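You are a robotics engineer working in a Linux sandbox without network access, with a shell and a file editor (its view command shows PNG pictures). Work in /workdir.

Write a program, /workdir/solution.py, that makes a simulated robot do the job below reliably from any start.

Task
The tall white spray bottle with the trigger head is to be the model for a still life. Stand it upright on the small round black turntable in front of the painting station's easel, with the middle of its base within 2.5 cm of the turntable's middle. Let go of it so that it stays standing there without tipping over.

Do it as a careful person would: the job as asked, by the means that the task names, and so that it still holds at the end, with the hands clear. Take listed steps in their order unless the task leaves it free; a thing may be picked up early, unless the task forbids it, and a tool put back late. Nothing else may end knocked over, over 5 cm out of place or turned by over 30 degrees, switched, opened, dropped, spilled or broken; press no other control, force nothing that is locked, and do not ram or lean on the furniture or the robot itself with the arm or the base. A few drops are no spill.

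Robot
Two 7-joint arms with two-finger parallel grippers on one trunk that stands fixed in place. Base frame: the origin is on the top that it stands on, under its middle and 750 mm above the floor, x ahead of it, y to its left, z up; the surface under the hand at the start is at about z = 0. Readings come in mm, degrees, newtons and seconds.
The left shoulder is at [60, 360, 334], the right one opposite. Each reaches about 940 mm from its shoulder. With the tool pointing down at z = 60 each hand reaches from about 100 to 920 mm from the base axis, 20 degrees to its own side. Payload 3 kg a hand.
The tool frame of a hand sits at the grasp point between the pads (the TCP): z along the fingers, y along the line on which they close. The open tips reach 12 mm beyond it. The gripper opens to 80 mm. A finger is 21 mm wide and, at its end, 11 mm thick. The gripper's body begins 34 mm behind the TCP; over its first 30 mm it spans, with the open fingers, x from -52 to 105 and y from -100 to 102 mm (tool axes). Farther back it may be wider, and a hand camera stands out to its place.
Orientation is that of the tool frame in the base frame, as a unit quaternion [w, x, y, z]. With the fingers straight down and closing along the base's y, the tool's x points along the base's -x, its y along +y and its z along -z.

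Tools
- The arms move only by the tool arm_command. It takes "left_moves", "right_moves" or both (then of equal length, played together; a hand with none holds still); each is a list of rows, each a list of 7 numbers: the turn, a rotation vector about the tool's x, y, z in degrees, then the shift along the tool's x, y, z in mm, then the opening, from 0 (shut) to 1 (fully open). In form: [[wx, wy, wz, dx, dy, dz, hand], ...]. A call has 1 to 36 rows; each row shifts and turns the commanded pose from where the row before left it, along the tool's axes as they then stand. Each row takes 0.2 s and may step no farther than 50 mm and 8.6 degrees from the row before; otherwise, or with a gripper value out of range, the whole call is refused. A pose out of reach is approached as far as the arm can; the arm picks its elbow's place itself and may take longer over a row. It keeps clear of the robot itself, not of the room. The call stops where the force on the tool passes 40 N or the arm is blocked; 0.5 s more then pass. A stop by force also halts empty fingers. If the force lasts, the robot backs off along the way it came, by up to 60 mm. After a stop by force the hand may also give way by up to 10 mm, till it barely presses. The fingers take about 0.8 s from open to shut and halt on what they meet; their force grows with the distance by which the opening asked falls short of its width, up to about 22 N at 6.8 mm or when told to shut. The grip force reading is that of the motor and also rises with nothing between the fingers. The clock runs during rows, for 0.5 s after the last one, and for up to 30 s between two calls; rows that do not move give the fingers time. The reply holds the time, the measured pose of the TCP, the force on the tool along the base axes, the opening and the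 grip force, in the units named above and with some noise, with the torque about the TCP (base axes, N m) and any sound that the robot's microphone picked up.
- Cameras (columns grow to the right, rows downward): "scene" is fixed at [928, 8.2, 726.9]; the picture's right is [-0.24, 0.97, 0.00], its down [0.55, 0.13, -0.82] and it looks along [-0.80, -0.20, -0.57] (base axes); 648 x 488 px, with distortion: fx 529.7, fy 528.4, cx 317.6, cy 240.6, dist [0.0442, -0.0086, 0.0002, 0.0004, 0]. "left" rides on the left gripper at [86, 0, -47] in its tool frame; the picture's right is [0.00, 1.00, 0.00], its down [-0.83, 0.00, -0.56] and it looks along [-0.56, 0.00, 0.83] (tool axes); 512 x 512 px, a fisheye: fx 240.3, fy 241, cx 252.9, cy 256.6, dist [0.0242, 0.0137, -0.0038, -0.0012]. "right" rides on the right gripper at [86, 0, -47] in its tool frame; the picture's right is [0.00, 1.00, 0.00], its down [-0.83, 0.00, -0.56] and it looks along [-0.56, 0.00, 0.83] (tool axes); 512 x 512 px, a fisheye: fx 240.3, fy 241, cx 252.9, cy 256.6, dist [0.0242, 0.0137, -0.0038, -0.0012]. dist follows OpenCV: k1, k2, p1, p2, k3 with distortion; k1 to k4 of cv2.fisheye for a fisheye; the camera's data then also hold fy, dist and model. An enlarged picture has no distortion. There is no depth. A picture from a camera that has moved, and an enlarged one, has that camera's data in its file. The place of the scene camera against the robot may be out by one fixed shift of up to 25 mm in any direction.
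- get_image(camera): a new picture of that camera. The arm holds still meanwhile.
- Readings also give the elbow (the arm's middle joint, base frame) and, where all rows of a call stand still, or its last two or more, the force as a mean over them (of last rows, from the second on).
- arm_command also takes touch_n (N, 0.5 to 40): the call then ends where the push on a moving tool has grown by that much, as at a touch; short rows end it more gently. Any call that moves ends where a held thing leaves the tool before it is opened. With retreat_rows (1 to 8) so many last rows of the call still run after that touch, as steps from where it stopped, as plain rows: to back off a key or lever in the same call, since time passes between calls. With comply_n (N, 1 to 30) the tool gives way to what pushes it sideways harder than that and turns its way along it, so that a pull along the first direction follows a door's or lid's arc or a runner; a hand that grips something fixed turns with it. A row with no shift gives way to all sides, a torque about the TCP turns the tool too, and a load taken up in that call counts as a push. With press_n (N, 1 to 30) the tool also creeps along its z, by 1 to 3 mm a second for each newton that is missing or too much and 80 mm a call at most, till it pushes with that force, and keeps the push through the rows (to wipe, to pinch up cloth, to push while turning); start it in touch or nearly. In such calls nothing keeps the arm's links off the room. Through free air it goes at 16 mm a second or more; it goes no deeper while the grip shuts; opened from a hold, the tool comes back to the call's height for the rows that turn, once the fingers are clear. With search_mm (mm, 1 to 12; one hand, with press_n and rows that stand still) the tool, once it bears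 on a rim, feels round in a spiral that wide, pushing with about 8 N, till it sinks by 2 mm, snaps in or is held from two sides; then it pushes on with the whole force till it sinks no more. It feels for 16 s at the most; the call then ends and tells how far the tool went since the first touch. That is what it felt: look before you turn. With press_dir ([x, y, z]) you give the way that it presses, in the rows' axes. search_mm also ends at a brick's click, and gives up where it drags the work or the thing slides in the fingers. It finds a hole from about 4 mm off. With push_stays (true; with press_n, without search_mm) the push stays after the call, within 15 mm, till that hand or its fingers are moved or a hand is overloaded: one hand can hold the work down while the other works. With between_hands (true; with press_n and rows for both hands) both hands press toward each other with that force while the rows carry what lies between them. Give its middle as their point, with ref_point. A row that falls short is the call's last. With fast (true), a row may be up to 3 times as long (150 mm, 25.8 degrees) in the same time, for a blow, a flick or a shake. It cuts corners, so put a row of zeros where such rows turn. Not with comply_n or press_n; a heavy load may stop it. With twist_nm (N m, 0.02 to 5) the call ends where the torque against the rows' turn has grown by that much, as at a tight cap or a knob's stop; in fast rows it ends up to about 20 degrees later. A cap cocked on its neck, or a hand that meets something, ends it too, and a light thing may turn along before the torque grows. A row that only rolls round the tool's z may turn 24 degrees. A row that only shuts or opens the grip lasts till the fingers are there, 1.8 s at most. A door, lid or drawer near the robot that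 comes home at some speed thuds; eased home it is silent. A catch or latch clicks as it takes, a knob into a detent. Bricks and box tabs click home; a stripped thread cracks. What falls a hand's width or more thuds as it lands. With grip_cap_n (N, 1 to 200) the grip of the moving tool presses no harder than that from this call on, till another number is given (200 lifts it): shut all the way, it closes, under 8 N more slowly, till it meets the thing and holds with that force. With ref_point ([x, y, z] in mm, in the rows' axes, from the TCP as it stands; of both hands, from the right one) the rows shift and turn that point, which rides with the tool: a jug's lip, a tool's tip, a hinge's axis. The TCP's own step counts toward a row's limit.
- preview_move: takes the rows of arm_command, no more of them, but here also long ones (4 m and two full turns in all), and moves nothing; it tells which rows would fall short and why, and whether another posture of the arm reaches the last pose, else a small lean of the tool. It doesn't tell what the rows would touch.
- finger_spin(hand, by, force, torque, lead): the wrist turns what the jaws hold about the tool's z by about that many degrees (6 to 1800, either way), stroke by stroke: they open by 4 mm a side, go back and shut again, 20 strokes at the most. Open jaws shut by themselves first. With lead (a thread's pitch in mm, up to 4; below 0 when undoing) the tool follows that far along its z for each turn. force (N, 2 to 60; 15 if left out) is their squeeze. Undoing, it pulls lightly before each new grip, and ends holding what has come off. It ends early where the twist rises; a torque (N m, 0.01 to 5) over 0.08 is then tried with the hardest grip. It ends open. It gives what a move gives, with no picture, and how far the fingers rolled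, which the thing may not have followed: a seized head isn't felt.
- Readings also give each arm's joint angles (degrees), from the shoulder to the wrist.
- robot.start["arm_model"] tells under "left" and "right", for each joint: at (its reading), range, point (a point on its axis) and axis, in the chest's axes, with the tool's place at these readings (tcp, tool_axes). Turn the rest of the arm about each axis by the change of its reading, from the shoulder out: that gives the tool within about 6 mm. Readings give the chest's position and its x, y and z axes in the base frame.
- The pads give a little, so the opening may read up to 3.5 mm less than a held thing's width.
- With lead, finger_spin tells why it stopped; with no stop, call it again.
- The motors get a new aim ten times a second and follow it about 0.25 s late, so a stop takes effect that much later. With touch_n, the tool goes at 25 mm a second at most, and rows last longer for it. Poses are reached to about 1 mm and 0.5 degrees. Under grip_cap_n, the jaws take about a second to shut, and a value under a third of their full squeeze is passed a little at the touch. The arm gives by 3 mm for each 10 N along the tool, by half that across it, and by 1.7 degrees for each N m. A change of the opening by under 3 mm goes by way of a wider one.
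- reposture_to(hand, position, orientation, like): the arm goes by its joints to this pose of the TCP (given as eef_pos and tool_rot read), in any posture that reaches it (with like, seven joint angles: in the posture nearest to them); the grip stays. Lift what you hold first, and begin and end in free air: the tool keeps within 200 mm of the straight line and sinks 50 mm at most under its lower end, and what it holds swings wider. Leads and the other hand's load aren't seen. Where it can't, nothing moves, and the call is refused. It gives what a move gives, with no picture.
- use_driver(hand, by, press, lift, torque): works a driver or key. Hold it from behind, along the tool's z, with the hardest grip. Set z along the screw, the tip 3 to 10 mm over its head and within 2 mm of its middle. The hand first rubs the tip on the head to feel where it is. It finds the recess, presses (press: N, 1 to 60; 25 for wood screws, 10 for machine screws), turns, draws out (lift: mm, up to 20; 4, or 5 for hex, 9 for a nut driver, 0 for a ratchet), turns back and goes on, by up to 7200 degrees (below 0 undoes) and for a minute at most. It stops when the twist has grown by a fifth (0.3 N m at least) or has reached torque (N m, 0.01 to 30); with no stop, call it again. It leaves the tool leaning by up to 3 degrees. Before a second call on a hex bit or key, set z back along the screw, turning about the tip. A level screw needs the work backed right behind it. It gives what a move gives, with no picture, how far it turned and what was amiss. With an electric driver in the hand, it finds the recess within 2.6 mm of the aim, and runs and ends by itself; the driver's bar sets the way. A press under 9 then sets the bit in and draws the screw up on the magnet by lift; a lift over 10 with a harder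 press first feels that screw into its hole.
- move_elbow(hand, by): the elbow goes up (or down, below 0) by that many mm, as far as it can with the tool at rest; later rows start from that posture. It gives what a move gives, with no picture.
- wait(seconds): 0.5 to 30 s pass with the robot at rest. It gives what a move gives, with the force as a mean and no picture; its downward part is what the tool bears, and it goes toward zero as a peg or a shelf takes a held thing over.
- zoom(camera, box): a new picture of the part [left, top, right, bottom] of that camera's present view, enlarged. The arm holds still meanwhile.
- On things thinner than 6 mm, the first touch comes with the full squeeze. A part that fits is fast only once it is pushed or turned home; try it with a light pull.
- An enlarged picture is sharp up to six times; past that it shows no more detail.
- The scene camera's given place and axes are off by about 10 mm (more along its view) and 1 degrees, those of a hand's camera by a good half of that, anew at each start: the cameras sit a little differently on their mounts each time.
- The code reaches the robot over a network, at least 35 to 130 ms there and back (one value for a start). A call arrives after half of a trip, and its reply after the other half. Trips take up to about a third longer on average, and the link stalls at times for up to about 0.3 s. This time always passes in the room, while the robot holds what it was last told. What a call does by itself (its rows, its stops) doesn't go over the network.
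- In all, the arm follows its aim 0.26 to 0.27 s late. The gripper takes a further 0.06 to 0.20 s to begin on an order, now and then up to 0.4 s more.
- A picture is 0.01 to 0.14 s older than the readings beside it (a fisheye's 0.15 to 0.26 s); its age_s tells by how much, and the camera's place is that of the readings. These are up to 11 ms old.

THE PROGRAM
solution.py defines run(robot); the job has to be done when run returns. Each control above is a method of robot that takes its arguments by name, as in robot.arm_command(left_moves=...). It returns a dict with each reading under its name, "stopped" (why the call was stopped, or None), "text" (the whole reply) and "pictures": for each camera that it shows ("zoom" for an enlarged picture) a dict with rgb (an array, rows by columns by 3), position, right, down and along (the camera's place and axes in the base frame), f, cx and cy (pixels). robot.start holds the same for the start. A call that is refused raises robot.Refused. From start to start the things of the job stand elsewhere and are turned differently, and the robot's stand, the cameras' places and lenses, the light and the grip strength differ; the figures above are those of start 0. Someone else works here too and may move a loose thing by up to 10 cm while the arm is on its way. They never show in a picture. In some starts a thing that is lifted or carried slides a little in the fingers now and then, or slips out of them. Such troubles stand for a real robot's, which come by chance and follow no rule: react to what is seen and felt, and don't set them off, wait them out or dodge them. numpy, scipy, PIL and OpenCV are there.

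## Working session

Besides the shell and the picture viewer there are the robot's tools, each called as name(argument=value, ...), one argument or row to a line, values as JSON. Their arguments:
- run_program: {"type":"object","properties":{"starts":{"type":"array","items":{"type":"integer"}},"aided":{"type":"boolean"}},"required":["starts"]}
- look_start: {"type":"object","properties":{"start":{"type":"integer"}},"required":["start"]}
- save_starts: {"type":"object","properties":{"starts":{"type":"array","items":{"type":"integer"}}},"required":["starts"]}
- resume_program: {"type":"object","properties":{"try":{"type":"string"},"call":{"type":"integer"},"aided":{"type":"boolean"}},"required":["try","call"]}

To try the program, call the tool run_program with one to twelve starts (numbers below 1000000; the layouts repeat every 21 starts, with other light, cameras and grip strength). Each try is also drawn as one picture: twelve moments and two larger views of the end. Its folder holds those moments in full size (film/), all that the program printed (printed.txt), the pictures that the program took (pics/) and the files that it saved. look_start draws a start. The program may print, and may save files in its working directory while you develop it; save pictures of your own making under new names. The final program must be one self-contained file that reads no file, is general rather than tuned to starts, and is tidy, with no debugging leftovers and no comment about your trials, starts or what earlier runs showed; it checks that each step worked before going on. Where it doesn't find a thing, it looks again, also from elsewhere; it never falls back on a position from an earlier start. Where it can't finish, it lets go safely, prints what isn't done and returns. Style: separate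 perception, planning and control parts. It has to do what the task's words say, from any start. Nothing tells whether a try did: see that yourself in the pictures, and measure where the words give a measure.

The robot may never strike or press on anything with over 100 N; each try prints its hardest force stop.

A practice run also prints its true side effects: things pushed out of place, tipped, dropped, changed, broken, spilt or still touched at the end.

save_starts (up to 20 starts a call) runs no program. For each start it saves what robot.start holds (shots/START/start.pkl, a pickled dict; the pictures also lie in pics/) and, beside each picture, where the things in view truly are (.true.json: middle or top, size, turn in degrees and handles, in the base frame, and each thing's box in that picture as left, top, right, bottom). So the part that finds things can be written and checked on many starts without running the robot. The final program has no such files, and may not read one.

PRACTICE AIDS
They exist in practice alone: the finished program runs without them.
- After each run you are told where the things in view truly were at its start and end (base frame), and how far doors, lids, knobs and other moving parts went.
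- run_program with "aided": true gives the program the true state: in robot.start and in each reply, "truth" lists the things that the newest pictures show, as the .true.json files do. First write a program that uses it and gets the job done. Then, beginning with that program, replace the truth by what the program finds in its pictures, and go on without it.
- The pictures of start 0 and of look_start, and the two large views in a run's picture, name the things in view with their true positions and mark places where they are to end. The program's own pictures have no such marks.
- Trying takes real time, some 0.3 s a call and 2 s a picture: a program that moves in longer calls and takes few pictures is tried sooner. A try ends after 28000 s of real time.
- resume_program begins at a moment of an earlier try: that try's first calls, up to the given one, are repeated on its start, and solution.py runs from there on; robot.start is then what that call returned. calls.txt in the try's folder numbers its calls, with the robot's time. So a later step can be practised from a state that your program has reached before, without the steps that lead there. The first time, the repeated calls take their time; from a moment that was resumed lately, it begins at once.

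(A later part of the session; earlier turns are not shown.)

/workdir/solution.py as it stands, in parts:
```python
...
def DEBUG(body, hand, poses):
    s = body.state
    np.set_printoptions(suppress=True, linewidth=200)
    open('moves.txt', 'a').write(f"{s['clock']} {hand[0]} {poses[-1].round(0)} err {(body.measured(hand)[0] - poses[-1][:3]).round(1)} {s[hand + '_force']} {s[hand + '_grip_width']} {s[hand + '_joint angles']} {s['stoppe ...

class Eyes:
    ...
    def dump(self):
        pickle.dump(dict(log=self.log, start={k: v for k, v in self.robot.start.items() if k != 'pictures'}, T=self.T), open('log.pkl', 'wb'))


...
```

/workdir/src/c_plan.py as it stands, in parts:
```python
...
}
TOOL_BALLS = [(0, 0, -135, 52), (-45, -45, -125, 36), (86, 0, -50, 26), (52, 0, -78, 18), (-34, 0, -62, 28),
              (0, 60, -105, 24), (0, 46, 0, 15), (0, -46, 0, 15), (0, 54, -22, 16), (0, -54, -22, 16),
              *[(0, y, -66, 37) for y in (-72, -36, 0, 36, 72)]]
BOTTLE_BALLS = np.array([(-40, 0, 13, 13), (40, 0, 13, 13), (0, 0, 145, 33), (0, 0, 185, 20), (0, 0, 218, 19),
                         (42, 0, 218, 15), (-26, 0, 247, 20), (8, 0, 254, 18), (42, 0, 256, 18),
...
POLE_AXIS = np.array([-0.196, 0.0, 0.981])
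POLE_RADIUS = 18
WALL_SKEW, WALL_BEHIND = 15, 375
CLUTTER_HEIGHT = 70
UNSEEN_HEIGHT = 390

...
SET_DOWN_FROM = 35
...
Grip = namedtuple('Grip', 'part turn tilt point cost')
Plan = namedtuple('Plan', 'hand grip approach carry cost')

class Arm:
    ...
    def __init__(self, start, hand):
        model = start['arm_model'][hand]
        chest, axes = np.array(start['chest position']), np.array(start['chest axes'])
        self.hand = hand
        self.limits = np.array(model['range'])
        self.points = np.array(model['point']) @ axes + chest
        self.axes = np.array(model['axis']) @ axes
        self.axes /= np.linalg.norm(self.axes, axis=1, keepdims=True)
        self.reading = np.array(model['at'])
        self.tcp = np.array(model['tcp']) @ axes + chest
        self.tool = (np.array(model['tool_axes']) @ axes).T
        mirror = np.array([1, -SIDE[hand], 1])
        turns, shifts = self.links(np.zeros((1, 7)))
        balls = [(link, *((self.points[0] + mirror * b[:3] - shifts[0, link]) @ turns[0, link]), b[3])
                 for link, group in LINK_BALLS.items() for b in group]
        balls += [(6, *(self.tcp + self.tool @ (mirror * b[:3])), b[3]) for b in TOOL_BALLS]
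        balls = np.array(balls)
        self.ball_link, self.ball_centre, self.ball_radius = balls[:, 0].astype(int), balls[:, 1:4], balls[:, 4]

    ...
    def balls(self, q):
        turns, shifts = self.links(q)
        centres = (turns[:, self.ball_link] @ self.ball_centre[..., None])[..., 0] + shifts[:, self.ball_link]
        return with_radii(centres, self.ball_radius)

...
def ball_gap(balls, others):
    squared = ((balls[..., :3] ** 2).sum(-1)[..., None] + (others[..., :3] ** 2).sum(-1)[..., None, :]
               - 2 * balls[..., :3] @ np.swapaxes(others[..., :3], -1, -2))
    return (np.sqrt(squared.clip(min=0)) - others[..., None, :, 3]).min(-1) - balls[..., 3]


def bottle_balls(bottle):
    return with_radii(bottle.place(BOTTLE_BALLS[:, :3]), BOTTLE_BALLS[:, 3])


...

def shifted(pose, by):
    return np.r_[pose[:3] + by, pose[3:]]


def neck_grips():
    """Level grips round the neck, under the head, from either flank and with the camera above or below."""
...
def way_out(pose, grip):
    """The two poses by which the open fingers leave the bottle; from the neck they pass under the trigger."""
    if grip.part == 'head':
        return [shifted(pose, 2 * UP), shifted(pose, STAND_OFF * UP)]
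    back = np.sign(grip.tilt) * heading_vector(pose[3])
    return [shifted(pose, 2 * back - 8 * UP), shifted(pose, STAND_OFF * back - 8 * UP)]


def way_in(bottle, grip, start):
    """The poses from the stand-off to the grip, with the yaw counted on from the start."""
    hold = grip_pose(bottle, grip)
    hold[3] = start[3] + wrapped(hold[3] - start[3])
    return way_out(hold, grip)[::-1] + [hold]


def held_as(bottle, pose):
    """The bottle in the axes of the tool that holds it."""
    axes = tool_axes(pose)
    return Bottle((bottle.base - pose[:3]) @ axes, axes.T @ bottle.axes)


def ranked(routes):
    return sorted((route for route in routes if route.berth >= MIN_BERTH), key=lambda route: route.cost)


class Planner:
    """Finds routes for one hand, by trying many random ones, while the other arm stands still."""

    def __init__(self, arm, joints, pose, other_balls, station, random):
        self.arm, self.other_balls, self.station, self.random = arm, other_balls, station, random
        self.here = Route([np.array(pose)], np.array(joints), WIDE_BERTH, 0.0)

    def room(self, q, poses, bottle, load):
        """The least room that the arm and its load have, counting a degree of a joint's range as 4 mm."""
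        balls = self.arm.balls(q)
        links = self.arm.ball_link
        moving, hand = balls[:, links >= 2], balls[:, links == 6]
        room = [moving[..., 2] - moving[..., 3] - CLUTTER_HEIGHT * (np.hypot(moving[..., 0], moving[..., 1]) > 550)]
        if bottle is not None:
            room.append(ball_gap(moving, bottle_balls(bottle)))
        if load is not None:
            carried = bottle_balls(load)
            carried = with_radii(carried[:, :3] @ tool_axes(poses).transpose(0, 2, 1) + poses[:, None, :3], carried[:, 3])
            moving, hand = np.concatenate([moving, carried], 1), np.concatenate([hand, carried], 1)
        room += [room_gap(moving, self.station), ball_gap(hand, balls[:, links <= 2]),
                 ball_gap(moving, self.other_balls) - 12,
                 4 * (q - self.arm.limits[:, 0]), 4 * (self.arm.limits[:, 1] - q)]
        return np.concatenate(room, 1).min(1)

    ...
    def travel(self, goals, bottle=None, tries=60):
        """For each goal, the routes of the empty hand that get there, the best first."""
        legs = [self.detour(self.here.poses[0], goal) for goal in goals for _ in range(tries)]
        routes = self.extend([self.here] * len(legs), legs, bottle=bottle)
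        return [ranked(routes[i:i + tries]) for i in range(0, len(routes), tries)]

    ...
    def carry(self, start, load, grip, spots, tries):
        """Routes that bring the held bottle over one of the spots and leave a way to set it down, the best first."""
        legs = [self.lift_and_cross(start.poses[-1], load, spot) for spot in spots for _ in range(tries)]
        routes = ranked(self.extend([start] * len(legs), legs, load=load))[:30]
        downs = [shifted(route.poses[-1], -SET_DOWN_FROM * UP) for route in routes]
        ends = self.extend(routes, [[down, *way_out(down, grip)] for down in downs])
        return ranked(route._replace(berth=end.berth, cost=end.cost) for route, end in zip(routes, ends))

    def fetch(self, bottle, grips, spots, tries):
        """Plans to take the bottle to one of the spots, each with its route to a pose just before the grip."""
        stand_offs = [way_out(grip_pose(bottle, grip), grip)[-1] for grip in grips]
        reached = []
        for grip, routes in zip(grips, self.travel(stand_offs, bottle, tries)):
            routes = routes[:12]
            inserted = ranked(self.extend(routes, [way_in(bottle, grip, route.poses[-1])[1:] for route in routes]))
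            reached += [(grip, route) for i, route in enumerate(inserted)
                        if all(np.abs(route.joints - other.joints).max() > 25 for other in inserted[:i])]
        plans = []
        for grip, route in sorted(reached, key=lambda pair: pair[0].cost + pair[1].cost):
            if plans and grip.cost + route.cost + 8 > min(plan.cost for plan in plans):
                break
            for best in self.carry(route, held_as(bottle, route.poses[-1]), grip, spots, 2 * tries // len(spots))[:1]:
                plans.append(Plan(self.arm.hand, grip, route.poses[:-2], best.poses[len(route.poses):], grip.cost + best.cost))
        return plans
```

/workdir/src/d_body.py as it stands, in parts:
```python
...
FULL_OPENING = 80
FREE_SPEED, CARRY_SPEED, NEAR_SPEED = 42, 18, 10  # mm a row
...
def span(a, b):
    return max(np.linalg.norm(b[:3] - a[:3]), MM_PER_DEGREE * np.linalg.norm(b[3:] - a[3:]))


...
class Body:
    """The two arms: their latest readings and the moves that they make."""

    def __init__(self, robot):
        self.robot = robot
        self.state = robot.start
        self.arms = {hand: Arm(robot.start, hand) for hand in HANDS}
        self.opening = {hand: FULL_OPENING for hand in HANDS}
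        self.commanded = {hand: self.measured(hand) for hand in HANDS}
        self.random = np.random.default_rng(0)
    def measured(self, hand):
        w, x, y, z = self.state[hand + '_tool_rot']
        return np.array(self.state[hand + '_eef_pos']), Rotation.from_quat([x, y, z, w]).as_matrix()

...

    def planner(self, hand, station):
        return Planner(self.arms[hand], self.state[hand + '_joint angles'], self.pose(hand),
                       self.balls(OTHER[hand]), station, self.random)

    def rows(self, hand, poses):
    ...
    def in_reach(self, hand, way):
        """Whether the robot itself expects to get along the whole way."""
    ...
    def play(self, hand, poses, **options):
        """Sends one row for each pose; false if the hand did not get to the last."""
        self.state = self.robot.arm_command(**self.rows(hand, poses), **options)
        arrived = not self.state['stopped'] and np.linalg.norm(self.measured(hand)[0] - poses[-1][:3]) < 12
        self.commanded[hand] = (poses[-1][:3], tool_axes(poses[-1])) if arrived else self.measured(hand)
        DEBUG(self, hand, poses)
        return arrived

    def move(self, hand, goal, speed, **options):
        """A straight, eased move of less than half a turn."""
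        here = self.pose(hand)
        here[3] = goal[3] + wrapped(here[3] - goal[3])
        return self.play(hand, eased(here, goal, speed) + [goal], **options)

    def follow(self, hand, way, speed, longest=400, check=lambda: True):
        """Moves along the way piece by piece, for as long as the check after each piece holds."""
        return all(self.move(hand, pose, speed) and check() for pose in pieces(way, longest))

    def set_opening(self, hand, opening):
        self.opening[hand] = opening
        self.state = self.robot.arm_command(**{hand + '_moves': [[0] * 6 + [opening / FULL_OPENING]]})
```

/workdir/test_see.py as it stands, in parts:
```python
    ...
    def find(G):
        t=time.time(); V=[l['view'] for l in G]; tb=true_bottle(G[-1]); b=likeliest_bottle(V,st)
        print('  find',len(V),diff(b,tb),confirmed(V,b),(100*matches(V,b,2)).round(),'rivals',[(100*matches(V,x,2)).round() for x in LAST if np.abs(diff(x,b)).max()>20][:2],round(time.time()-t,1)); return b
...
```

```bash
cd /workdir && mkdir -p old && cp -r src old/src_v1 && cp solution.py old/solution_aided.py && cat > src/a_head.py <<'E'
"""Stands the spray bottle on the painting station's turntable.

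Lengths are in mm and angles in degrees, in the base frame. A pose is [x, y, z, yaw, tilt]: at tilt 0 the fingers
point down, at tilt 90 they are level with the hand camera on top.
"""

import itertools
from collections import namedtuple

import cv2
import numpy as np
from scipy.ndimage import map_coordinates
from scipy.optimize import least_squares
from scipy.spatial.transform import Rotation

# ---------------------------------------------------------------- geometry

HANDS = ('left', 'right')
SIDE = {'left': 1.0, 'right': -1.0}
OTHER = {'left': 'right', 'right': 'left'}
UP = np.array([0.0, 0.0, 1.0])
ACROSS = np.array([0.0, 1.0, 0.0])

DISC_RADIUS, DISC_TOP = 63.5, 66.0
NECK_HEIGHT, HEAD_HEIGHT, BOTTLE_HEIGHT = 195, 254, 270


def heading_vector(degrees):
    a = np.radians(degrees)
    return np.stack([np.cos(a), np.sin(a), np.zeros_like(a)], -1)


def wrapped(degrees):
    return (degrees + 180) % 360 - 180


def turn_matrix(axis, degrees):
    """Rotation matrices about one unit axis, for any array of angles."""
    k = np.cross(np.eye(3), axis)
    a = np.radians(np.asarray(degrees, float))[..., None, None]
    return np.eye(3) + np.sin(a) * k + (1 - np.cos(a)) * (k @ k)


def level_distance(a, b):
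    return np.linalg.norm(a[..., :2] - b[..., :2], axis=-1)


def tool_axes(pose):
    return turn_matrix(UP, pose[..., 3]) @ turn_matrix(ACROSS, 180 + pose[..., 4])


def shifted(pose, by):
    return np.r_[pose[:3] + by, pose[3:]]


def mirrored(left_pose, hand):
    return np.array(left_pose, float) * [1, SIDE[hand], 1, SIDE[hand], 1]


class Station(namedtuple('Station', 'centre heading')):
    """The middle of the turntable's top, and the way from there to the easel."""

    def ground_under(self, points):
        """The points on the turntable or the table under the given ones."""
        heights = self.centre[2] * (level_distance(points, self.centre) < DISC_RADIUS)
        return np.concatenate([points[..., :2], heights[..., None]], -1)


class Bottle(namedtuple('Bottle', 'base axes')):
    """The middle of the bottle's base and its axes: x toward the nozzle, z toward the head."""

    @classmethod
    def standing(cls, base, heading):
        return cls(base, turn_matrix(UP, heading))

    @property
    def heading(self):
        return np.degrees(np.arctan2(-self.axes[0, 1], self.axes[1, 1]))

    def place(self, points):
        return points @ self.axes.T + self.base
E
cat > src/b_see.py <<'E'


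# -------------------------------------------------------------- perception

PICTURE_RADIUS = 275
SEARCH_AREA = ((-260, -820), (760, 820))
FAINTEST_GREEN = 0.035
LEAST_GREEN_AREA = 450
POOR_MATCH, GOOD_MATCH = 0.55, 0.78
# Marks in the station's axes.
SCREWS = [(76, 0, 6), (-76, 0, 6), (0, 76, 6), (0, -76, 6), (-88, 130, -13), (-88, -130, -13), (120, 130, -13)]
BLUE_MARKS = [(0, -198, -15), (112, -172, -10)]


def ring(radius, z, count=16):
    return radius * heading_vector(np.arange(count) * 360 / count) + z * UP


def prism(profile, half_width):
    return np.array([(x, y, z) for x, z in profile for y in (-half_width, half_width)], float)


# The bottle's top as convex parts (corners, whether green): neck, collar, stem, trigger, nozzle and head.
BOTTLE_PARTS = [
    (np.r_[ring(14, 183), ring(13.5, 206)], False),
    (np.r_[ring(16.3, 206), ring(16.3, 226)], True),
    (np.r_[ring(10.7, 226), ring(10.7, 238)], True),
    (prism([(33, 245), (40, 247), (46.5, 221), (39.5, 221)], 6.5), True),
    (prism([(39.5, 221), (46.5, 221), (44.5, 202), (37.5, 203)], 6.5), True),
    (prism([(45, 252), (58.3, 252), (58.3, 267.5), (45, 267.5)], 8), True),
    (prism([(-38.5, 232), (-35, 228), (-16, 237.5), (-16, 267), (-28, 263), (-33, 255)], 12), False),
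    (prism([(-16, 237.5), (12.5, 239), (43, 248), (44.5, 267), (41, 269), (-16, 267)], 11.5), False),
]
PART_CORNERS = np.concatenate([corners for corners, _ in BOTTLE_PARTS])
PART_ENDS = np.cumsum([len(corners) for corners, _ in BOTTLE_PARTS])[:-1]
PART_MIDDLES = np.array([corners.mean(0) for corners, _ in BOTTLE_PARTS])
COLLAR = PART_MIDDLES[1]


class View:
    """One fisheye picture with its geometry, its colour maps and how far each pixel sees before a ball blocks it."""

    def __init__(self, picture, hand, error, blockers):
        self.hand = hand
        self.focal = np.array([picture['f'], picture['fy']])
        self.middle = np.array([picture['cx'], picture['cy']])
        self.bend = np.r_[picture['dist'][::-1], 1]
        self.given = np.array(picture['position']), np.array([picture[axis] for axis in ('right', 'down', 'along')])
        self.correct(error)
        height, width = picture['rgb'].shape[:2]
        pixels = np.stack(np.meshgrid(np.arange(1.5, width, 4), np.arange(1.5, height, 4)), -1)
        inside = np.linalg.norm(pixels - self.middle, axis=-1) < PICTURE_RADIUS
        self.sight = cv2.resize(sight(self.position, self.rays(pixels), blockers) * inside, (width, height),
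                                interpolation=cv2.INTER_NEAREST)
        rgb = picture['rgb'].astype(np.float32)
        samples = rgb[::4, ::4][inside]
        unclipped = samples[(samples.max(1) < 250) & (samples.min(1) > 40)]
        rgb /= np.median(unclipped / unclipped[:, 1:2], axis=0) * np.percentile(samples[:, 1], 80)
        red, green, blue = rgb.transpose(2, 0, 1)
        self.light = green
        self.green = (green - np.maximum(red, blue) - 0.015).clip(min=0) * (4 - 4 * green).clip(0, 1)
        self.blue = (blue - red).clip(min=0)

    def correct(self, error):
        """Shifts and turns the camera, in its own axes, from where the robot says it is."""
        position, axes = self.given
        self.position = position + error[:3] @ axes
        self.axes = Rotation.from_rotvec(error[3:], degrees=True).as_matrix().T @ axes

    def project(self, points):
        local = (points - self.position) @ self.axes.T
        aside = np.linalg.norm(local[..., :2], axis=-1, keepdims=True) + 1e-9
        angle = np.arctan2(aside, local[..., 2:]).clip(max=1.5)
        return local[..., :2] / aside * angle * np.polyval(self.bend, angle ** 2) * self.focal + self.middle

    def rays(self, pixels):
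        flat = (pixels - self.middle) / self.focal
        bent = angle = np.linalg.norm(flat, axis=-1, keepdims=True) + 1e-9
        for _ in range(6):
            angle = bent / np.polyval(self.bend, angle ** 2)
        return np.concatenate([flat / bent * np.sin(angle), np.cos(angle)], -1) @ self.axes

    def at_height(self, pixels, z):
        rays = self.rays(pixels)
        return self.position + rays * (z - self.position[2]) / rays[..., 2:]

    def distance(self, points):
        return np.linalg.norm(points - self.position, axis=-1)

    def sample(self, image, points):
        """The image's values at the points; nan where they are hidden or out of the picture."""
        where = np.moveaxis(self.project(points), -1, 0)[::-1]
        seen = map_coordinates(self.sight, where, order=0) > self.distance(points)
        return np.where(seen, map_coordinates(image, where, order=1), np.nan)


def sight(origin, rays, balls):
    """How far each ray gets before it meets one of the balls."""
    offsets = balls[:, :3] - origin
    along = rays @ offsets.T
    met = (along > 0) & ((offsets ** 2).sum(1) - along ** 2 < balls[:, 3] ** 2)
    return np.where(met, along, 1e4).min(-1).astype(np.float32)


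def search_grid(cell, z):
    xs, ys = np.meshgrid(*(np.arange(low, high, cell, dtype=float) for low, high in zip(*SEARCH_AREA)))
    return np.stack([xs, ys, np.full_like(xs, z)], -1)


def spot_disc(view):
    """Roughly the middle of the best dark disc with a light rim round it, or None."""
    cell = 4
    plane = search_grid(cell, DISC_TOP)
    dark = np.nan_to_num((2.5 - 5 * view.sample(view.light, plane)).clip(0, 1), nan=0.5)
    radius = cell * np.hypot(*np.mgrid[-25:26, -25:26])
    core, rim = radius < DISC_RADIUS - 5, (radius > DISC_RADIUS + 6) & (radius < DISC_RADIUS + 30)
    match = cv2.filter2D(dark, -1, core / core.sum() - rim / rim.sum())
    return plane.reshape(-1, 3)[match.argmax()] if match.max() > 0.72 else None


def disc_outline(view, centre, margin):
    """Pixels where the dark disc meets its light rim, sought within the margin of where they should be."""
    radii = DISC_RADIUS + np.linspace(-margin, margin, 61)
    spokes = centre + ring(1, 0, 120)[:, None] * radii[:, None]
    light = view.sample(view.light, spokes)
    inner, outer = light[:, :8].mean(1), light[:, -8:].mean(1)
    usable = ~np.isnan(light).any(1) & (inner < 0.35) & (outer > 2 * inner) & (outer > inner + 0.2)
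    light, spokes, half = light[usable], spokes[usable], (inner + outer)[usable] / 2
    rows, first_light = np.arange(len(light)), (light > half[:, None]).argmax(1).clip(min=1)
    before, after = (rows, first_light - 1), (rows, first_light)
    share = ((half - light[before]) / (light[after] - light[before] + 1e-9)).clip(0, 1)
    return view.project(spokes[before] + share[:, None] * (spokes[after] - spokes[before]))


def outline_misfit(view, outline, centre):
    """By how many pixels each point lies outside the outline of the disc, which is 3 mm thick."""
    radius = np.minimum(*[level_distance(view.at_height(outline, centre[2] - depth), centre) for depth in (0, 3)])
    return (radius - DISC_RADIUS) * view.focal[0] / view.distance(centre)


Sighting = namedtuple('Sighting', 'view centre outline')


def sight_disc(view):
    """The disc's middle and the pixels of its outline in one view, or None if too little of it shows."""
    centre = spot_disc(view)
    if centre is None:
        return None
    for margin in (16, 8, 7):
        outline = disc_outline(view, centre, margin)
        if len(outline) < 25:
            return None
        fit = least_squares(lambda x: np.r_[outline_misfit(view, outline, np.r_[x[:2], DISC_TOP]) - x[2], x[2]],
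                            np.r_[centre[:2], 0], loss='cauchy', f_scale=0.3)
        centre = np.r_[fit.x[:2], DISC_TOP]
    fitting = np.abs(fit.fun[:-1]) < 0.7
    return Sighting(view, centre, outline[fitting]) if fitting.mean() > 0.6 else None


def disc_sightings(views):
    """The largest set of sightings that agree on where the disc is."""
    sightings = [sighting for sighting in map(sight_disc, views) if sighting]
    groups = [[other for other in sightings if level_distance(one.centre, other.centre) < 50] for one in sightings]
    return max(groups, key=len, default=[])


def station_heading(views, centre):
    """The way from the turntable to the easel, by the station's black screws and blue paint; None if unclear."""
    headings = np.arange(-180, 180)
    turns = turn_matrix(UP, headings).transpose(0, 2, 1)
    match = np.zeros(len(headings))
    for view in views:
        dark = 1 - cv2.GaussianBlur(view.light, (0, 0), 1.5).clip(max=0.7) / 0.7
        for image, marks in ((dark, SCREWS), (cv2.GaussianBlur(view.blue, (0, 0), 3), BLUE_MARKS)):
            match += np.nan_to_num(view.sample(image, np.array(marks) @ turns + centre)).sum(1)
    best = headings[match.argmax()]
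    rival = match[np.abs(wrapped(headings - best)) > 30].max()
    return float(best) if match.max() > rival + 0.2 * len(views) else None


def find_station(views):
    """The painting station, as well as the cameras' present correction allows, or None."""
    sightings = disc_sightings(views)
    if not sightings:
        return None
    centre = np.mean([sighting.centre for sighting in sightings], axis=0)
    heading = station_heading([sighting.view for sighting in sightings], centre)
    return None if heading is None else Station(centre, heading)


def camera_errors(views):
    """Each hand camera's error of place that makes the views agree on the disc; None if they are too few or don't."""
    sightings = disc_sightings(views)
    if any(sum(sighting.view.hand == hand for sighting in sightings) < 2 for hand in HANDS):
        return None
    # The unknowns: the disc's middle, then for each hand its camera's shift, its turn and how far light bleeds.
    expected = np.r_[sightings[0].centre, np.tile([0, 0, 0, 0, 0, 0, -0.35], 2)]
    spread = np.r_[100, 100, 0.5, np.tile([4, 4, 8, 0.5, 0.5, 0.5, 0.15], 2)]

    def misfit(x):
        parts = [0.5 * (x - expected) / spread]
        for view, _, outline in sightings:
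            of_hand = x[3:].reshape(2, 7)[HANDS.index(view.hand)]
            view.correct(of_hand[:6])
            parts.append(outline_misfit(view, outline, x[:3]) - of_hand[6])
        return np.concatenate(parts)

    fit = least_squares(misfit, expected, x_scale=spread)
    return dict(zip(HANDS, fit.x[3:].reshape(2, 7)[:, :6])) if np.median(np.abs(fit.fun)) < 0.5 else None


class Patch:
    """The part of a view round the top of a supposed bottle, for comparing its green with that of the model."""

    def __init__(self, view, bottle, margin):
        self.view = view
        corners = view.project(bottle.place(PART_CORNERS))
        distance = view.distance(bottle.place(COLLAR))
        pixels_a_mm = view.focal[0] / distance
        self.stride = max(int(pixels_a_mm / 0.6), 1)
        self.cells_a_mm = pixels_a_mm / self.stride
        self.corner = (corners.min(0) - margin * pixels_a_mm).astype(int).clip(0, min(view.sight.shape) - 8)
        right, bottom = np.maximum((corners.max(0) + margin * pixels_a_mm).astype(int) + 1, self.corner + 8)
        window = np.s_[self.corner[1]:bottom:self.stride, self.corner[0]:right:self.stride]
        self.open = view.sight[window] > distance
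        self.seen = view.green[window] * self.open
        area = self.model(bottle).sum() if self.open.any() else 0
        can_tell = area > max(LEAST_GREEN_AREA * self.cells_a_mm ** 2, 25)
        self.weight = (area * self.stride ** 2) ** 0.25 if can_tell else 0.0

    def model(self, bottle):
        """What share of each cell the bottle's green parts cover."""
        height, width = self.seen.shape
        fine = int(np.clip(round(2 / self.cells_a_mm), 1, 5))
        canvas = np.zeros((height * fine, width * fine), np.uint8)
        corners = ((self.view.project(bottle.place(PART_CORNERS)) - self.corner) / self.stride + 0.5) * fine - 0.5
        outlines = np.split(np.round(16 * corners).astype(np.int32), PART_ENDS)
        for i in np.argsort(-self.view.distance(bottle.place(PART_MIDDLES))):
            cv2.fillConvexPoly(canvas, cv2.convexHull(outlines[i]), 255 * BOTTLE_PARTS[i][1], cv2.LINE_8, 4)
        return cv2.resize(canvas, (width, height), interpolation=cv2.INTER_AREA).astype(np.float32) / 255 * self.open

    def compare(self, bottle, blur):
        """The seen and the modelled green, both blurred by so many mm and scaled to unit length."""
        sigma = max(blur * self.cells_a_mm, 0.8)
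        seen = cv2.GaussianBlur(self.seen, (0, 0), sigma).ravel()
        model = cv2.GaussianBlur(self.model(bottle), (0, 0), np.hypot(sigma, 0.8 / self.stride)).ravel()
        model_size = np.linalg.norm(model) + 1e-6
        return seen / max(np.linalg.norm(seen), FAINTEST_GREEN * model_size), model / model_size


def telling_patches(views, bottle, margin):
    return [patch for patch in (Patch(view, bottle, margin) for view in views) if patch.weight]


def matches(views, bottle, blur=2):
    """For each view that can tell: from 0 to 1, how well it agrees with the bottle standing there."""
    return np.array([np.dot(*patch.compare(bottle, blur)) for patch in telling_patches(views, bottle, 20)])


def evidence(views, bottle, blur=2):
    return np.sum(matches(views, bottle, blur) - POOR_MATCH)


def fit_bottle(views, bottle):
    """The standing bottle near the given one that agrees best with the views."""
    def placed(x):
        return Bottle.standing(np.r_[x[:2], bottle.base[2]], x[2])

    def misfit(x, patches, blur):
        return np.concatenate([patch.weight * np.subtract(*patch.compare(placed(x), blur)) for patch in patches])

    def slopes(x, patches, blur):
        return np.stack([misfit(x + step, patches, blur) - misfit(x - step, patches, blur)
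                         for step in np.eye(3) * blur / 2], 1) / blur

    x = np.r_[bottle.base[:2], bottle.heading]
    for blur in (8, 4, 1.5):
        patches = telling_patches(views, placed(x), 12 + 2 * blur)
        if patches:
            x = least_squares(misfit, x, slopes, (x - 4 * blur, x + 4 * blur), max_nfev=8, args=(patches, blur)).x
    return placed(x)


def likeliest_bottle(views, station, near=np.zeros(3), within=np.inf):
    """The standing bottle that fits best, of those whose collar would be where the most views see green."""
    bases = station.ground_under(search_grid(6, 0))
    votes = sum(np.nan_to_num(view.sample(view.green, bases + COLLAR) / (2 * FAINTEST_GREEN)).clip(max=1)
                for view in views)
    votes = cv2.GaussianBlur(votes * (level_distance(bases, near) < within), (0, 0), 1.5)
    peaks = votes >= cv2.dilate(votes, np.ones((5, 5)))
    guesses = [Bottle.standing(base, heading)
               for base in bases[peaks][np.argsort(-votes[peaks])[:25]] for heading in range(0, 360, 30)]
    guesses.sort(key=lambda guess: -evidence(views, guess, 8))
    return max((fit_bottle(views, guess) for guess in guesses[:6]), key=lambda bottle: evidence(views, bottle))


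def find_bottle(views, station):
    """The standing bottle on which at least two views, and most of those that can tell, agree; or None."""
    bottle = likeliest_bottle(views, station)
    agreeing = matches(views, bottle) > GOOD_MATCH
    return bottle if agreeing.sum() >= 2 and agreeing.mean() > 0.6 else None


class Eyes:
    """Takes pictures with the hand cameras and keeps the latest of those that still hold."""

    def __init__(self, body):
        self.body = body
        self.errors = {hand: np.zeros(6) for hand in HANDS}
        self.views = []

    def look(self, hands=HANDS):
        fresh = [View(self.body.picture(hand), hand, self.errors[hand], self.body.blockers(hand)) for hand in hands]
        self.views = (self.views + fresh)[-8:]
        return fresh

    def forget(self):
        self.views = []

    def calibrate(self):
        """Corrects the cameras' places by the kept views of the turntable, and tells whether that worked."""
        errors = camera_errors(self.views)
        self.errors = errors or self.errors
        for view in self.views:
            view.correct(self.errors[view.hand])
        return errors is not None
E
python - <<'E'
s=open('/workdir/src/c_plan.py').read()
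s=s.replace('''TOOL_BALLS = [(0, 0, -135, 52), (-45, -45, -125, 36), (86, 0, -50, 26), (52, 0, -78, 18), (-34, 0, -62, 28),
              (0, 60, -105, 24), (0, 46, 0, 15), (0, -46, 0, 15), (0, 54, -22, 16), (0, -54, -22, 16),
              *[(0, y, -66, 37) for y in (-72, -36, 0, 36, 72)]]
''','''# Balls in the right tool's axes, with the fingers fully open.
WRIST_BALLS = np.array([(0, 0, -135, 52), (-45, -45, -125, 36), (86, 0, -50, 26), (52, 0, -78, 18),
                        (-34, 0, -62, 28), (0, 60, -105, 24)], float)
PALM_BALLS = np.array([(0, y, -66, 37) for y in (-72, -36, 0, 36, 72)], float)
FINGER_BALLS = np.array([(0, 46, 0, 15), (0, -46, 0, 15), (0, 54, -22, 16), (0, -54, -22, 16)], float)
''')
s=s.replace("for b in TOOL_BALLS]","for b in (*WRIST_BALLS, *PALM_BALLS, *FINGER_BALLS)]")
s=s.replace('''def shifted(pose, by):
    return np.r_[pose[:3] + by, pose[3:]]


''','')
s=s.replace("Plan = namedtuple('Plan', 'hand grip approach carry cost')","Plan = namedtuple('Plan', 'hand grip spots approach carry cost')")
s=s.replace("plans.append(Plan(self.arm.hand, grip, route.poses[:-2], best.poses[len(route.poses):], grip.cost + best.cost))",
"plans.append(Plan(self.arm.hand, grip, spots, route.poses[:-2], best.poses[len(route.poses):],\n                                  grip.cost + best.cost))")
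s=s.replace('''    def __init__(self, arm, joints, pose, other_balls, station, random):
        self.arm, self.other_balls, self.station, self.random = arm, other_balls, station, random
''','''    def __init__(self, arm, joints, pose, other_balls, station, floor, random):
        self.arm, self.other_balls, self.station, self.floor, self.random = arm, other_balls, station, floor, random
''')
s=s.replace('''        room = [moving[..., 2] - moving[..., 3] - CLUTTER_HEIGHT * (np.hypot(moving[..., 0], moving[..., 1]) > 550)]
''','''        clutter = CLUTTER_HEIGHT * (np.hypot(moving[..., 0], moving[..., 1]) > CLUTTER_BEYOND)
        room = [moving[..., 2] - moving[..., 3] - np.maximum(clutter, self.floor)]
''')
s=s.replace("CLUTTER_HEIGHT = 70\n","CLUTTER_HEIGHT, CLUTTER_BEYOND = 70, 550\n")
open('/workdir/src/c_plan.py','w').write(s)

s=open('/workdir/src/d_body.py').read()
s=s.replace('''    def planner(self, hand, station):
        return Planner(self.arms[hand], self.state[hand + '_joint angles'], self.pose(hand),
                       self.balls(OTHER[hand]), station, self.random)
''','''    def picture(self, hand):
        return self.robot.get_image(camera=hand)['pictures'][hand]

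    def blockers(self, hand):
        """Balls round all of the robot that may stand in the way of this hand's camera."""
        position, axes = self.measured(hand)
        fingers = FINGER_BALLS.copy()
        fingers[:, 1] -= np.sign(fingers[:, 1]) * (FULL_OPENING - self.width(hand)) / 2
        gripper = np.r_[PALM_BALLS, fingers]
        gripper[:, :3] = gripper[:, :3] @ axes.T + position
        pole = [(*(POLE_AXIS * length), POLE_RADIUS) for length in range(110, 1100, 25)]
        arm = self.balls(hand)[self.arms[hand].ball_link < 6]
        return np.concatenate([gripper, pole, arm, self.balls(OTHER[hand])]) + [0, 0, 0, 4]

    def planner(self, hand, station, floor=0):
        return Planner(self.arms[hand], self.state[hand + '_joint angles'], self.pose(hand),
                       self.balls(OTHER[hand]), station, floor, self.random)
''')
s=s.replace('''        self.state = self.robot.arm_command(**self.rows(hand, poses), **options)
        arrived''','''        try:
            self.state = self.robot.arm_command(**self.rows(hand, poses), **options)
        except self.robot.Refused:
            return False
        arrived''')
s=s.replace("        DEBUG(self, hand, poses)\n","")
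s=s.replace('"""The two arms: their latest readings and the moves that they make."""','"""The two arms: their latest readings, their pictures and the moves that they make."""')
open('/workdir/src/d_body.py','w').write(s)
E
cat > src/e_job.py <<'E'


# Poses of the left hand; those of the right are their mirror images.
WATCH_POSE = (270, 330, 540, -65, -10)
LOOKOUTS = [(320, 230, 560, -100, -20), (200, 160, 540, -10, 20)]
# Two looks at the turntable that show a camera's error of place, each with stand-ins, in the station's axes.
CALIBRATION_LOOKS = [[(-110, 170, 250, 45, 10), (-180, 110, 280, 30, 0), (-200, 20, 300, 10, 0)],
                     [(-120, -20, 280, -60, 0), (-90, 60, 290, -80, 0), (-180, 30, 300, -40, 0)]]
OPEN_SPOTS = np.array([(170, -130, 0), (170, 130, 0), (190, 0, 0)], float)

OPENING = {'neck': 54, 'head': 66}
SNUG_OPENING = 34
HELD_WIDTHS = (19, 36)
THINNEST_NECK = 26
CENTRED = 18
ATTEMPTS = 10


class Unfinished(Exception):
    """Says why the job cannot be finished."""


def contortion(joints):
    """A cost for postures with the elbow swung far round, which leave few ways on."""
    return (abs(joints[0]) + abs(joints[2])) / 15


class Job:
    """The steps of the job, with what is known so far of the station and the bottle."""

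    def __init__(self, robot):
        self.body = Body(robot)
        self.eyes = Eyes(self.body)
        self.station = None
        self.bottle = None

    def run(self):
        self.raise_hands()
        self.survey_station()
        self.locate_bottle()
        for _ in range(ATTEMPTS):
            if self.bottle_is_placed():
                break
            plan = self.plan()
            if self.take(plan):
                self.deliver(plan)
            self.withdraw()
            self.locate_bottle()
        if not self.bottle_is_placed():
            raise Unfinished(f'it is still not there after {ATTEMPTS} attempts')

    def bottle_is_placed(self):
        return level_distance(self.bottle.base, self.station.centre) < CENTRED

    def go(self, hand, goal):
        """Brings the empty hand to the goal by a free route, if there is one."""
        if span(self.body.pose(hand), goal) < 5:
            return True
        planner = self.body.planner(hand, self.station, BOTTLE_HEIGHT + 15 if self.bottle is None else 0)
        for tries in (60, 400):
            routes = planner.travel([goal], self.bottle, tries)[0]
            for route in sorted(routes, key=lambda route: route.cost + contortion(route.joints))[:4]:
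                if self.body.in_reach(hand, route.poses):
                    return self.body.follow(hand, route.poses, FREE_SPEED)
        return False

    def stand_back(self):
        """Brings both hands to their watch poses, first the one that is farther out on its own side."""
        waiting = sorted(HANDS, key=lambda hand: -SIDE[hand] * self.body.pose(hand)[1])
        for hand in 2 * waiting:
            self.go(hand, mirrored(WATCH_POSE, hand))

    def raise_hands(self):
        for hand in HANDS:
            pose = self.body.pose(hand)
            self.body.move(hand, shifted(pose, max(WATCH_POSE[2] - pose[2], 0) * UP), FREE_SPEED)
        self.stand_back()

    def search(self, find, name):
        """What find makes of the views, with more of them taken from elsewhere until it finds the thing."""
        for _ in range(2):
            if not self.eyes.views:
                self.eyes.look()
            found = find(self.eyes.views)
            for lookout, hand in itertools.product(LOOKOUTS, HANDS):
                if found is None and self.go(hand, mirrored(lookout, hand)):
                    self.eyes.look([hand])
                    found = find(self.eyes.views)
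                    self.go(hand, mirrored(WATCH_POSE, hand))
            if found is not None:
                return found
            self.eyes.forget()
        raise Unfinished(f'no camera shows {name}')

    def survey_station(self):
        """Finds the station, and corrects the hand cameras by close looks at its turntable."""
        for _ in range(3):
            self.eyes.forget()
            self.station = self.search(find_station, 'the turntable')
            for hand in HANDS:
                for looks in CALIBRATION_LOOKS:
                    if any(self.go(hand, self.station.pose(mirrored(look, hand))) for look in looks):
                        self.eyes.look([hand])
                self.go(hand, mirrored(WATCH_POSE, hand))
            if self.eyes.calibrate():
                self.station = find_station(self.eyes.views) or self.station
                return
        raise Unfinished('the cameras do not agree on where the turntable is')

    def locate_bottle(self):
        self.bottle = self.search(lambda views: find_bottle(views, self.station), 'it standing')

    def plan(self):
        """The best plan to the turntable, or else one that first brings the bottle out into the open."""
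        turntable = self.station.centre[None]
        in_the_open = level_distance(np.r_[OPEN_SPOTS, turntable], self.bottle.base).min() < DISC_RADIUS
        head_spots = turntable if in_the_open else OPEN_SPOTS
        for grips, spots, tries, dearest in ((neck_grips, turntable, 60, 45),
                                             (head_grips, head_spots, 100, 0 if in_the_open else 70),
                                             (neck_grips, turntable, 250, np.inf),
                                             (head_grips, head_spots, 400, np.inf)):
            plans = [plan for hand in HANDS
                     for plan in self.body.planner(hand, self.station).fetch(self.bottle, list(grips()), spots, tries)]
            for plan in sorted(plans, key=lambda plan: plan.cost):
                way = plan.approach + way_in(self.bottle, plan.grip, plan.approach[-1])[1:] + plan.carry
                if plan.cost < dearest and self.body.in_reach(plan.hand, way):
                    return plan
        raise Unfinished('no arm has a free way to it')

    def bottle_stays(self, hand):
        """False if the hand has come near the bottle and new pictures speak against its still being there."""
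        if ball_gap(self.body.balls(hand), bottle_balls(self.bottle)).min() > 220:
            return True
        agreement = matches(self.eyes.look(), self.bottle, 3)
        return not len(agreement) or agreement.max() > GOOD_MATCH - 0.1

    def holds(self, hand):
        return HELD_WIDTHS[0] < self.body.width(hand) < HELD_WIDTHS[1]

    def take(self, plan):
        """Grips the bottle, watching it on the way; where that fails, the hand ends empty and clear of it."""
        body, hand, grip = self.body, plan.hand, plan.grip
        body.opening[hand] = OPENING[grip.part]
        if not body.follow(hand, plan.approach, FREE_SPEED, 200, lambda: self.bottle_stays(hand)):
            return False
        self.bottle = fit_bottle(self.eyes.views, self.bottle)
        stand_off, under, hold = way_in(self.bottle, grip, body.pose(hand))
        if not body.follow(hand, [body.pose(hand), stand_off, under], NEAR_SPEED, 45, lambda: self.bottle_stays(hand)):
            body.move(hand, stand_off, NEAR_SPEED)
            return False
        body.set_opening(hand, SNUG_OPENING)
        if body.move(hand, hold, NEAR_SPEED):
            body.set_opening(hand, 0)
            if self.holds(hand):
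                return True
        self.let_go(hand, grip)
        return False

    def deliver(self, plan):
        """Stands the held bottle on one of the plan's spots or, failing that, back where it was."""
        body, hand, grip = self.body, plan.hand, plan.grip
        as_taken, origin = held_as(self.bottle, body.pose(hand)), self.bottle.base[None]
        for spots in (plan.spots, plan.spots, origin):
            load = as_taken
            if grip.part == 'neck' and body.width(hand) < THINNEST_NECK:
                load = load._replace(base=load.place((NECK_HEIGHT - HEAD_HEIGHT) * UP))
            if not self.holds(hand) or self.bring(hand, grip, load, spots):
                break
        if self.holds(hand):
            self.set_down(hand)
        bottle = held_at(as_taken, body.pose(hand))
        self.bottle = Bottle.standing(self.station.ground_under(bottle.base), bottle.heading)
        if self.holds(hand):
            self.let_go(hand, grip)

    def bring(self, hand, grip, load, spots):
        """Carries the bottle to just above one of the spots; false if it finds no way, is stopped or feels a slip."""
        body, width = self.body, self.body.width(hand)
        planner = body.planner(hand, self.station)
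        for tries in (200, 1000):
            for route in planner.carry(planner.here, load, grip, spots, tries // len(spots))[:4]:
                if body.in_reach(hand, route.poses):
                    return body.follow(hand, route.poses, CARRY_SPEED, 250, lambda: body.width(hand) > width - 4)
        return False

    def set_down(self, hand):
        """Lowers the bottle until it is felt to stand, twice at the same height."""
        for _ in range(8):
            before = self.body.pose(hand)
            free = self.body.move(hand, shifted(before, -(SET_DOWN_FROM + 10) * UP), 5, touch_n=5)
            if not self.holds(hand) or (not free and before[2] - self.body.pose(hand)[2] < 3):
                break

    def let_go(self, hand, grip):
        body = self.body
        under, stand_off = way_out(body.pose(hand), grip)
        body.set_opening(hand, max(body.width(hand) + 4, SNUG_OPENING))
        body.move(hand, under, NEAR_SPEED)
        body.set_opening(hand, OPENING[grip.part])
        body.move(hand, stand_off, NEAR_SPEED)

    def withdraw(self):
        """Takes the hands away, round the bottle where it now is."""
        views = self.eyes.look()
        seen = likeliest_bottle(views, self.station, self.bottle.base, 150)
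        if evidence(views, seen) > max(evidence(views, self.bottle), GOOD_MATCH - POOR_MATCH):
            self.bottle = seen
        self.stand_back()
        self.eyes.forget()


def run(robot):
    try:
        Job(robot).run()
    except Unfinished as reason:
        print(f'Not done: the spray bottle does not stand in the middle of the turntable; {reason}.')
    else:
        print('Done: the spray bottle stands in the middle of the turntable.')
E
python - <<'E'
s=open('/workdir/src/c_plan.py').read()
s=s.replace('''def ranked(routes):''','''def held_at(load, pose):
    """The held bottle in the base frame, with the tool at the pose."""
    axes = tool_axes(pose)
    return Bottle(pose[:3] + axes @ load.base, axes @ load.axes)


def ranked(routes):''')
open('/workdir/src/c_plan.py','w').write(s)
s=open('/workdir/src/a_head.py').read()
s=s.replace('''    def ground_under(self, points):''','''    def pose(self, own):
        """The pose in the base frame that is given in the station's own axes."""
        return np.r_[self.centre + turn_matrix(UP, self.heading) @ own[:3], self.heading + own[3], own[4]]

    def ground_under(self, points):''')
open('/workdir/src/a_head.py','w').write(s)
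E
cat > src/z_debug.py <<'E'


import pickle, time
np.set_printoptions(suppress=True, linewidth=220, precision=1)
LOG = []
def note(*a):
    open('moves.txt', 'a').write(' '.join(str(x) for x in a) + '\n')
def show(x):
    if isinstance(x, Bottle): return f'B{x.base} {x.heading:.0f}'
    if isinstance(x, Plan): return f'{x.hand} {x.grip.part} turn {x.grip.turn} tilt {x.grip.tilt} cost {x.cost:.0f}'
    return x
_play = Body.play
def play(self, hand, poses, **o):
    r = _play(self, hand, poses, **o); s = self.state
    note('   ', s['clock'], hand[0], poses[-1].round(0), 'err', self.measured(hand)[0] - poses[-1][:3], s[hand + '_force'], s[hand + '_grip_width'], np.round(s[hand + '_joint angles']), s['stopped'] or '')
    return r
Body.play = play
_picture = Body.picture
def picture(self, hand):
    p = _picture(self, hand)
    LOG.append(dict(camera=hand, picture=p, blockers=self.blockers(hand), state={k: v for k, v in self.state.items() if k not in ('pictures', 'truth', 'text')}))
    return p
Body.picture = picture
def traced(name):
    f = getattr(Job, name)
    def g(self, *a):
        t = time.process_time(); r = f(self, *a)
        extra = ''
        if name in ('bottle_stays',): extra = (100 * matches(self.eyes.views[-2:], self.bottle, 3)).round()
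        if name in ('locate_bottle',): extra = (100 * matches(self.eyes.views, self.bottle)).round()
        if name == 'survey_station': extra = self.station, self.eyes.errors
        if name == 'go': extra = a
        if name != 'go' or not r: note(name, '->', show(r), show(self.bottle), extra, f'pics {len(LOG)} cpu {time.process_time() - t:.0f}')
        return r
    setattr(Job, name, g)
for _n in 'go survey_station locate_bottle plan bottle_stays take bring set_down deliver withdraw'.split(): traced(_n)
_run = run
def run(robot):
    try: _run(robot)
    finally: pickle.dump(dict(log=LOG, start={k: v for k, v in robot.start.items() if k != 'pictures'}), open('log.pkl', 'wb'))
E
cat > build.sh <<'E'
#!/bin/sh
cd /workdir
cat src/a_head.py src/b_see.py src/c_plan.py src/d_body.py src/e_job.py > solution.py
[ "$1" = debug ] && cat src/z_debug.py >> solution.py
python -m py_compile solution.py && wc -l solution.py
E
chmod +x build.sh && ./build.sh debug && python -m pyflakes solution.py 2>&1 | head
```

```text
1085 solution.py
python3.13: No module named pyflakes
```

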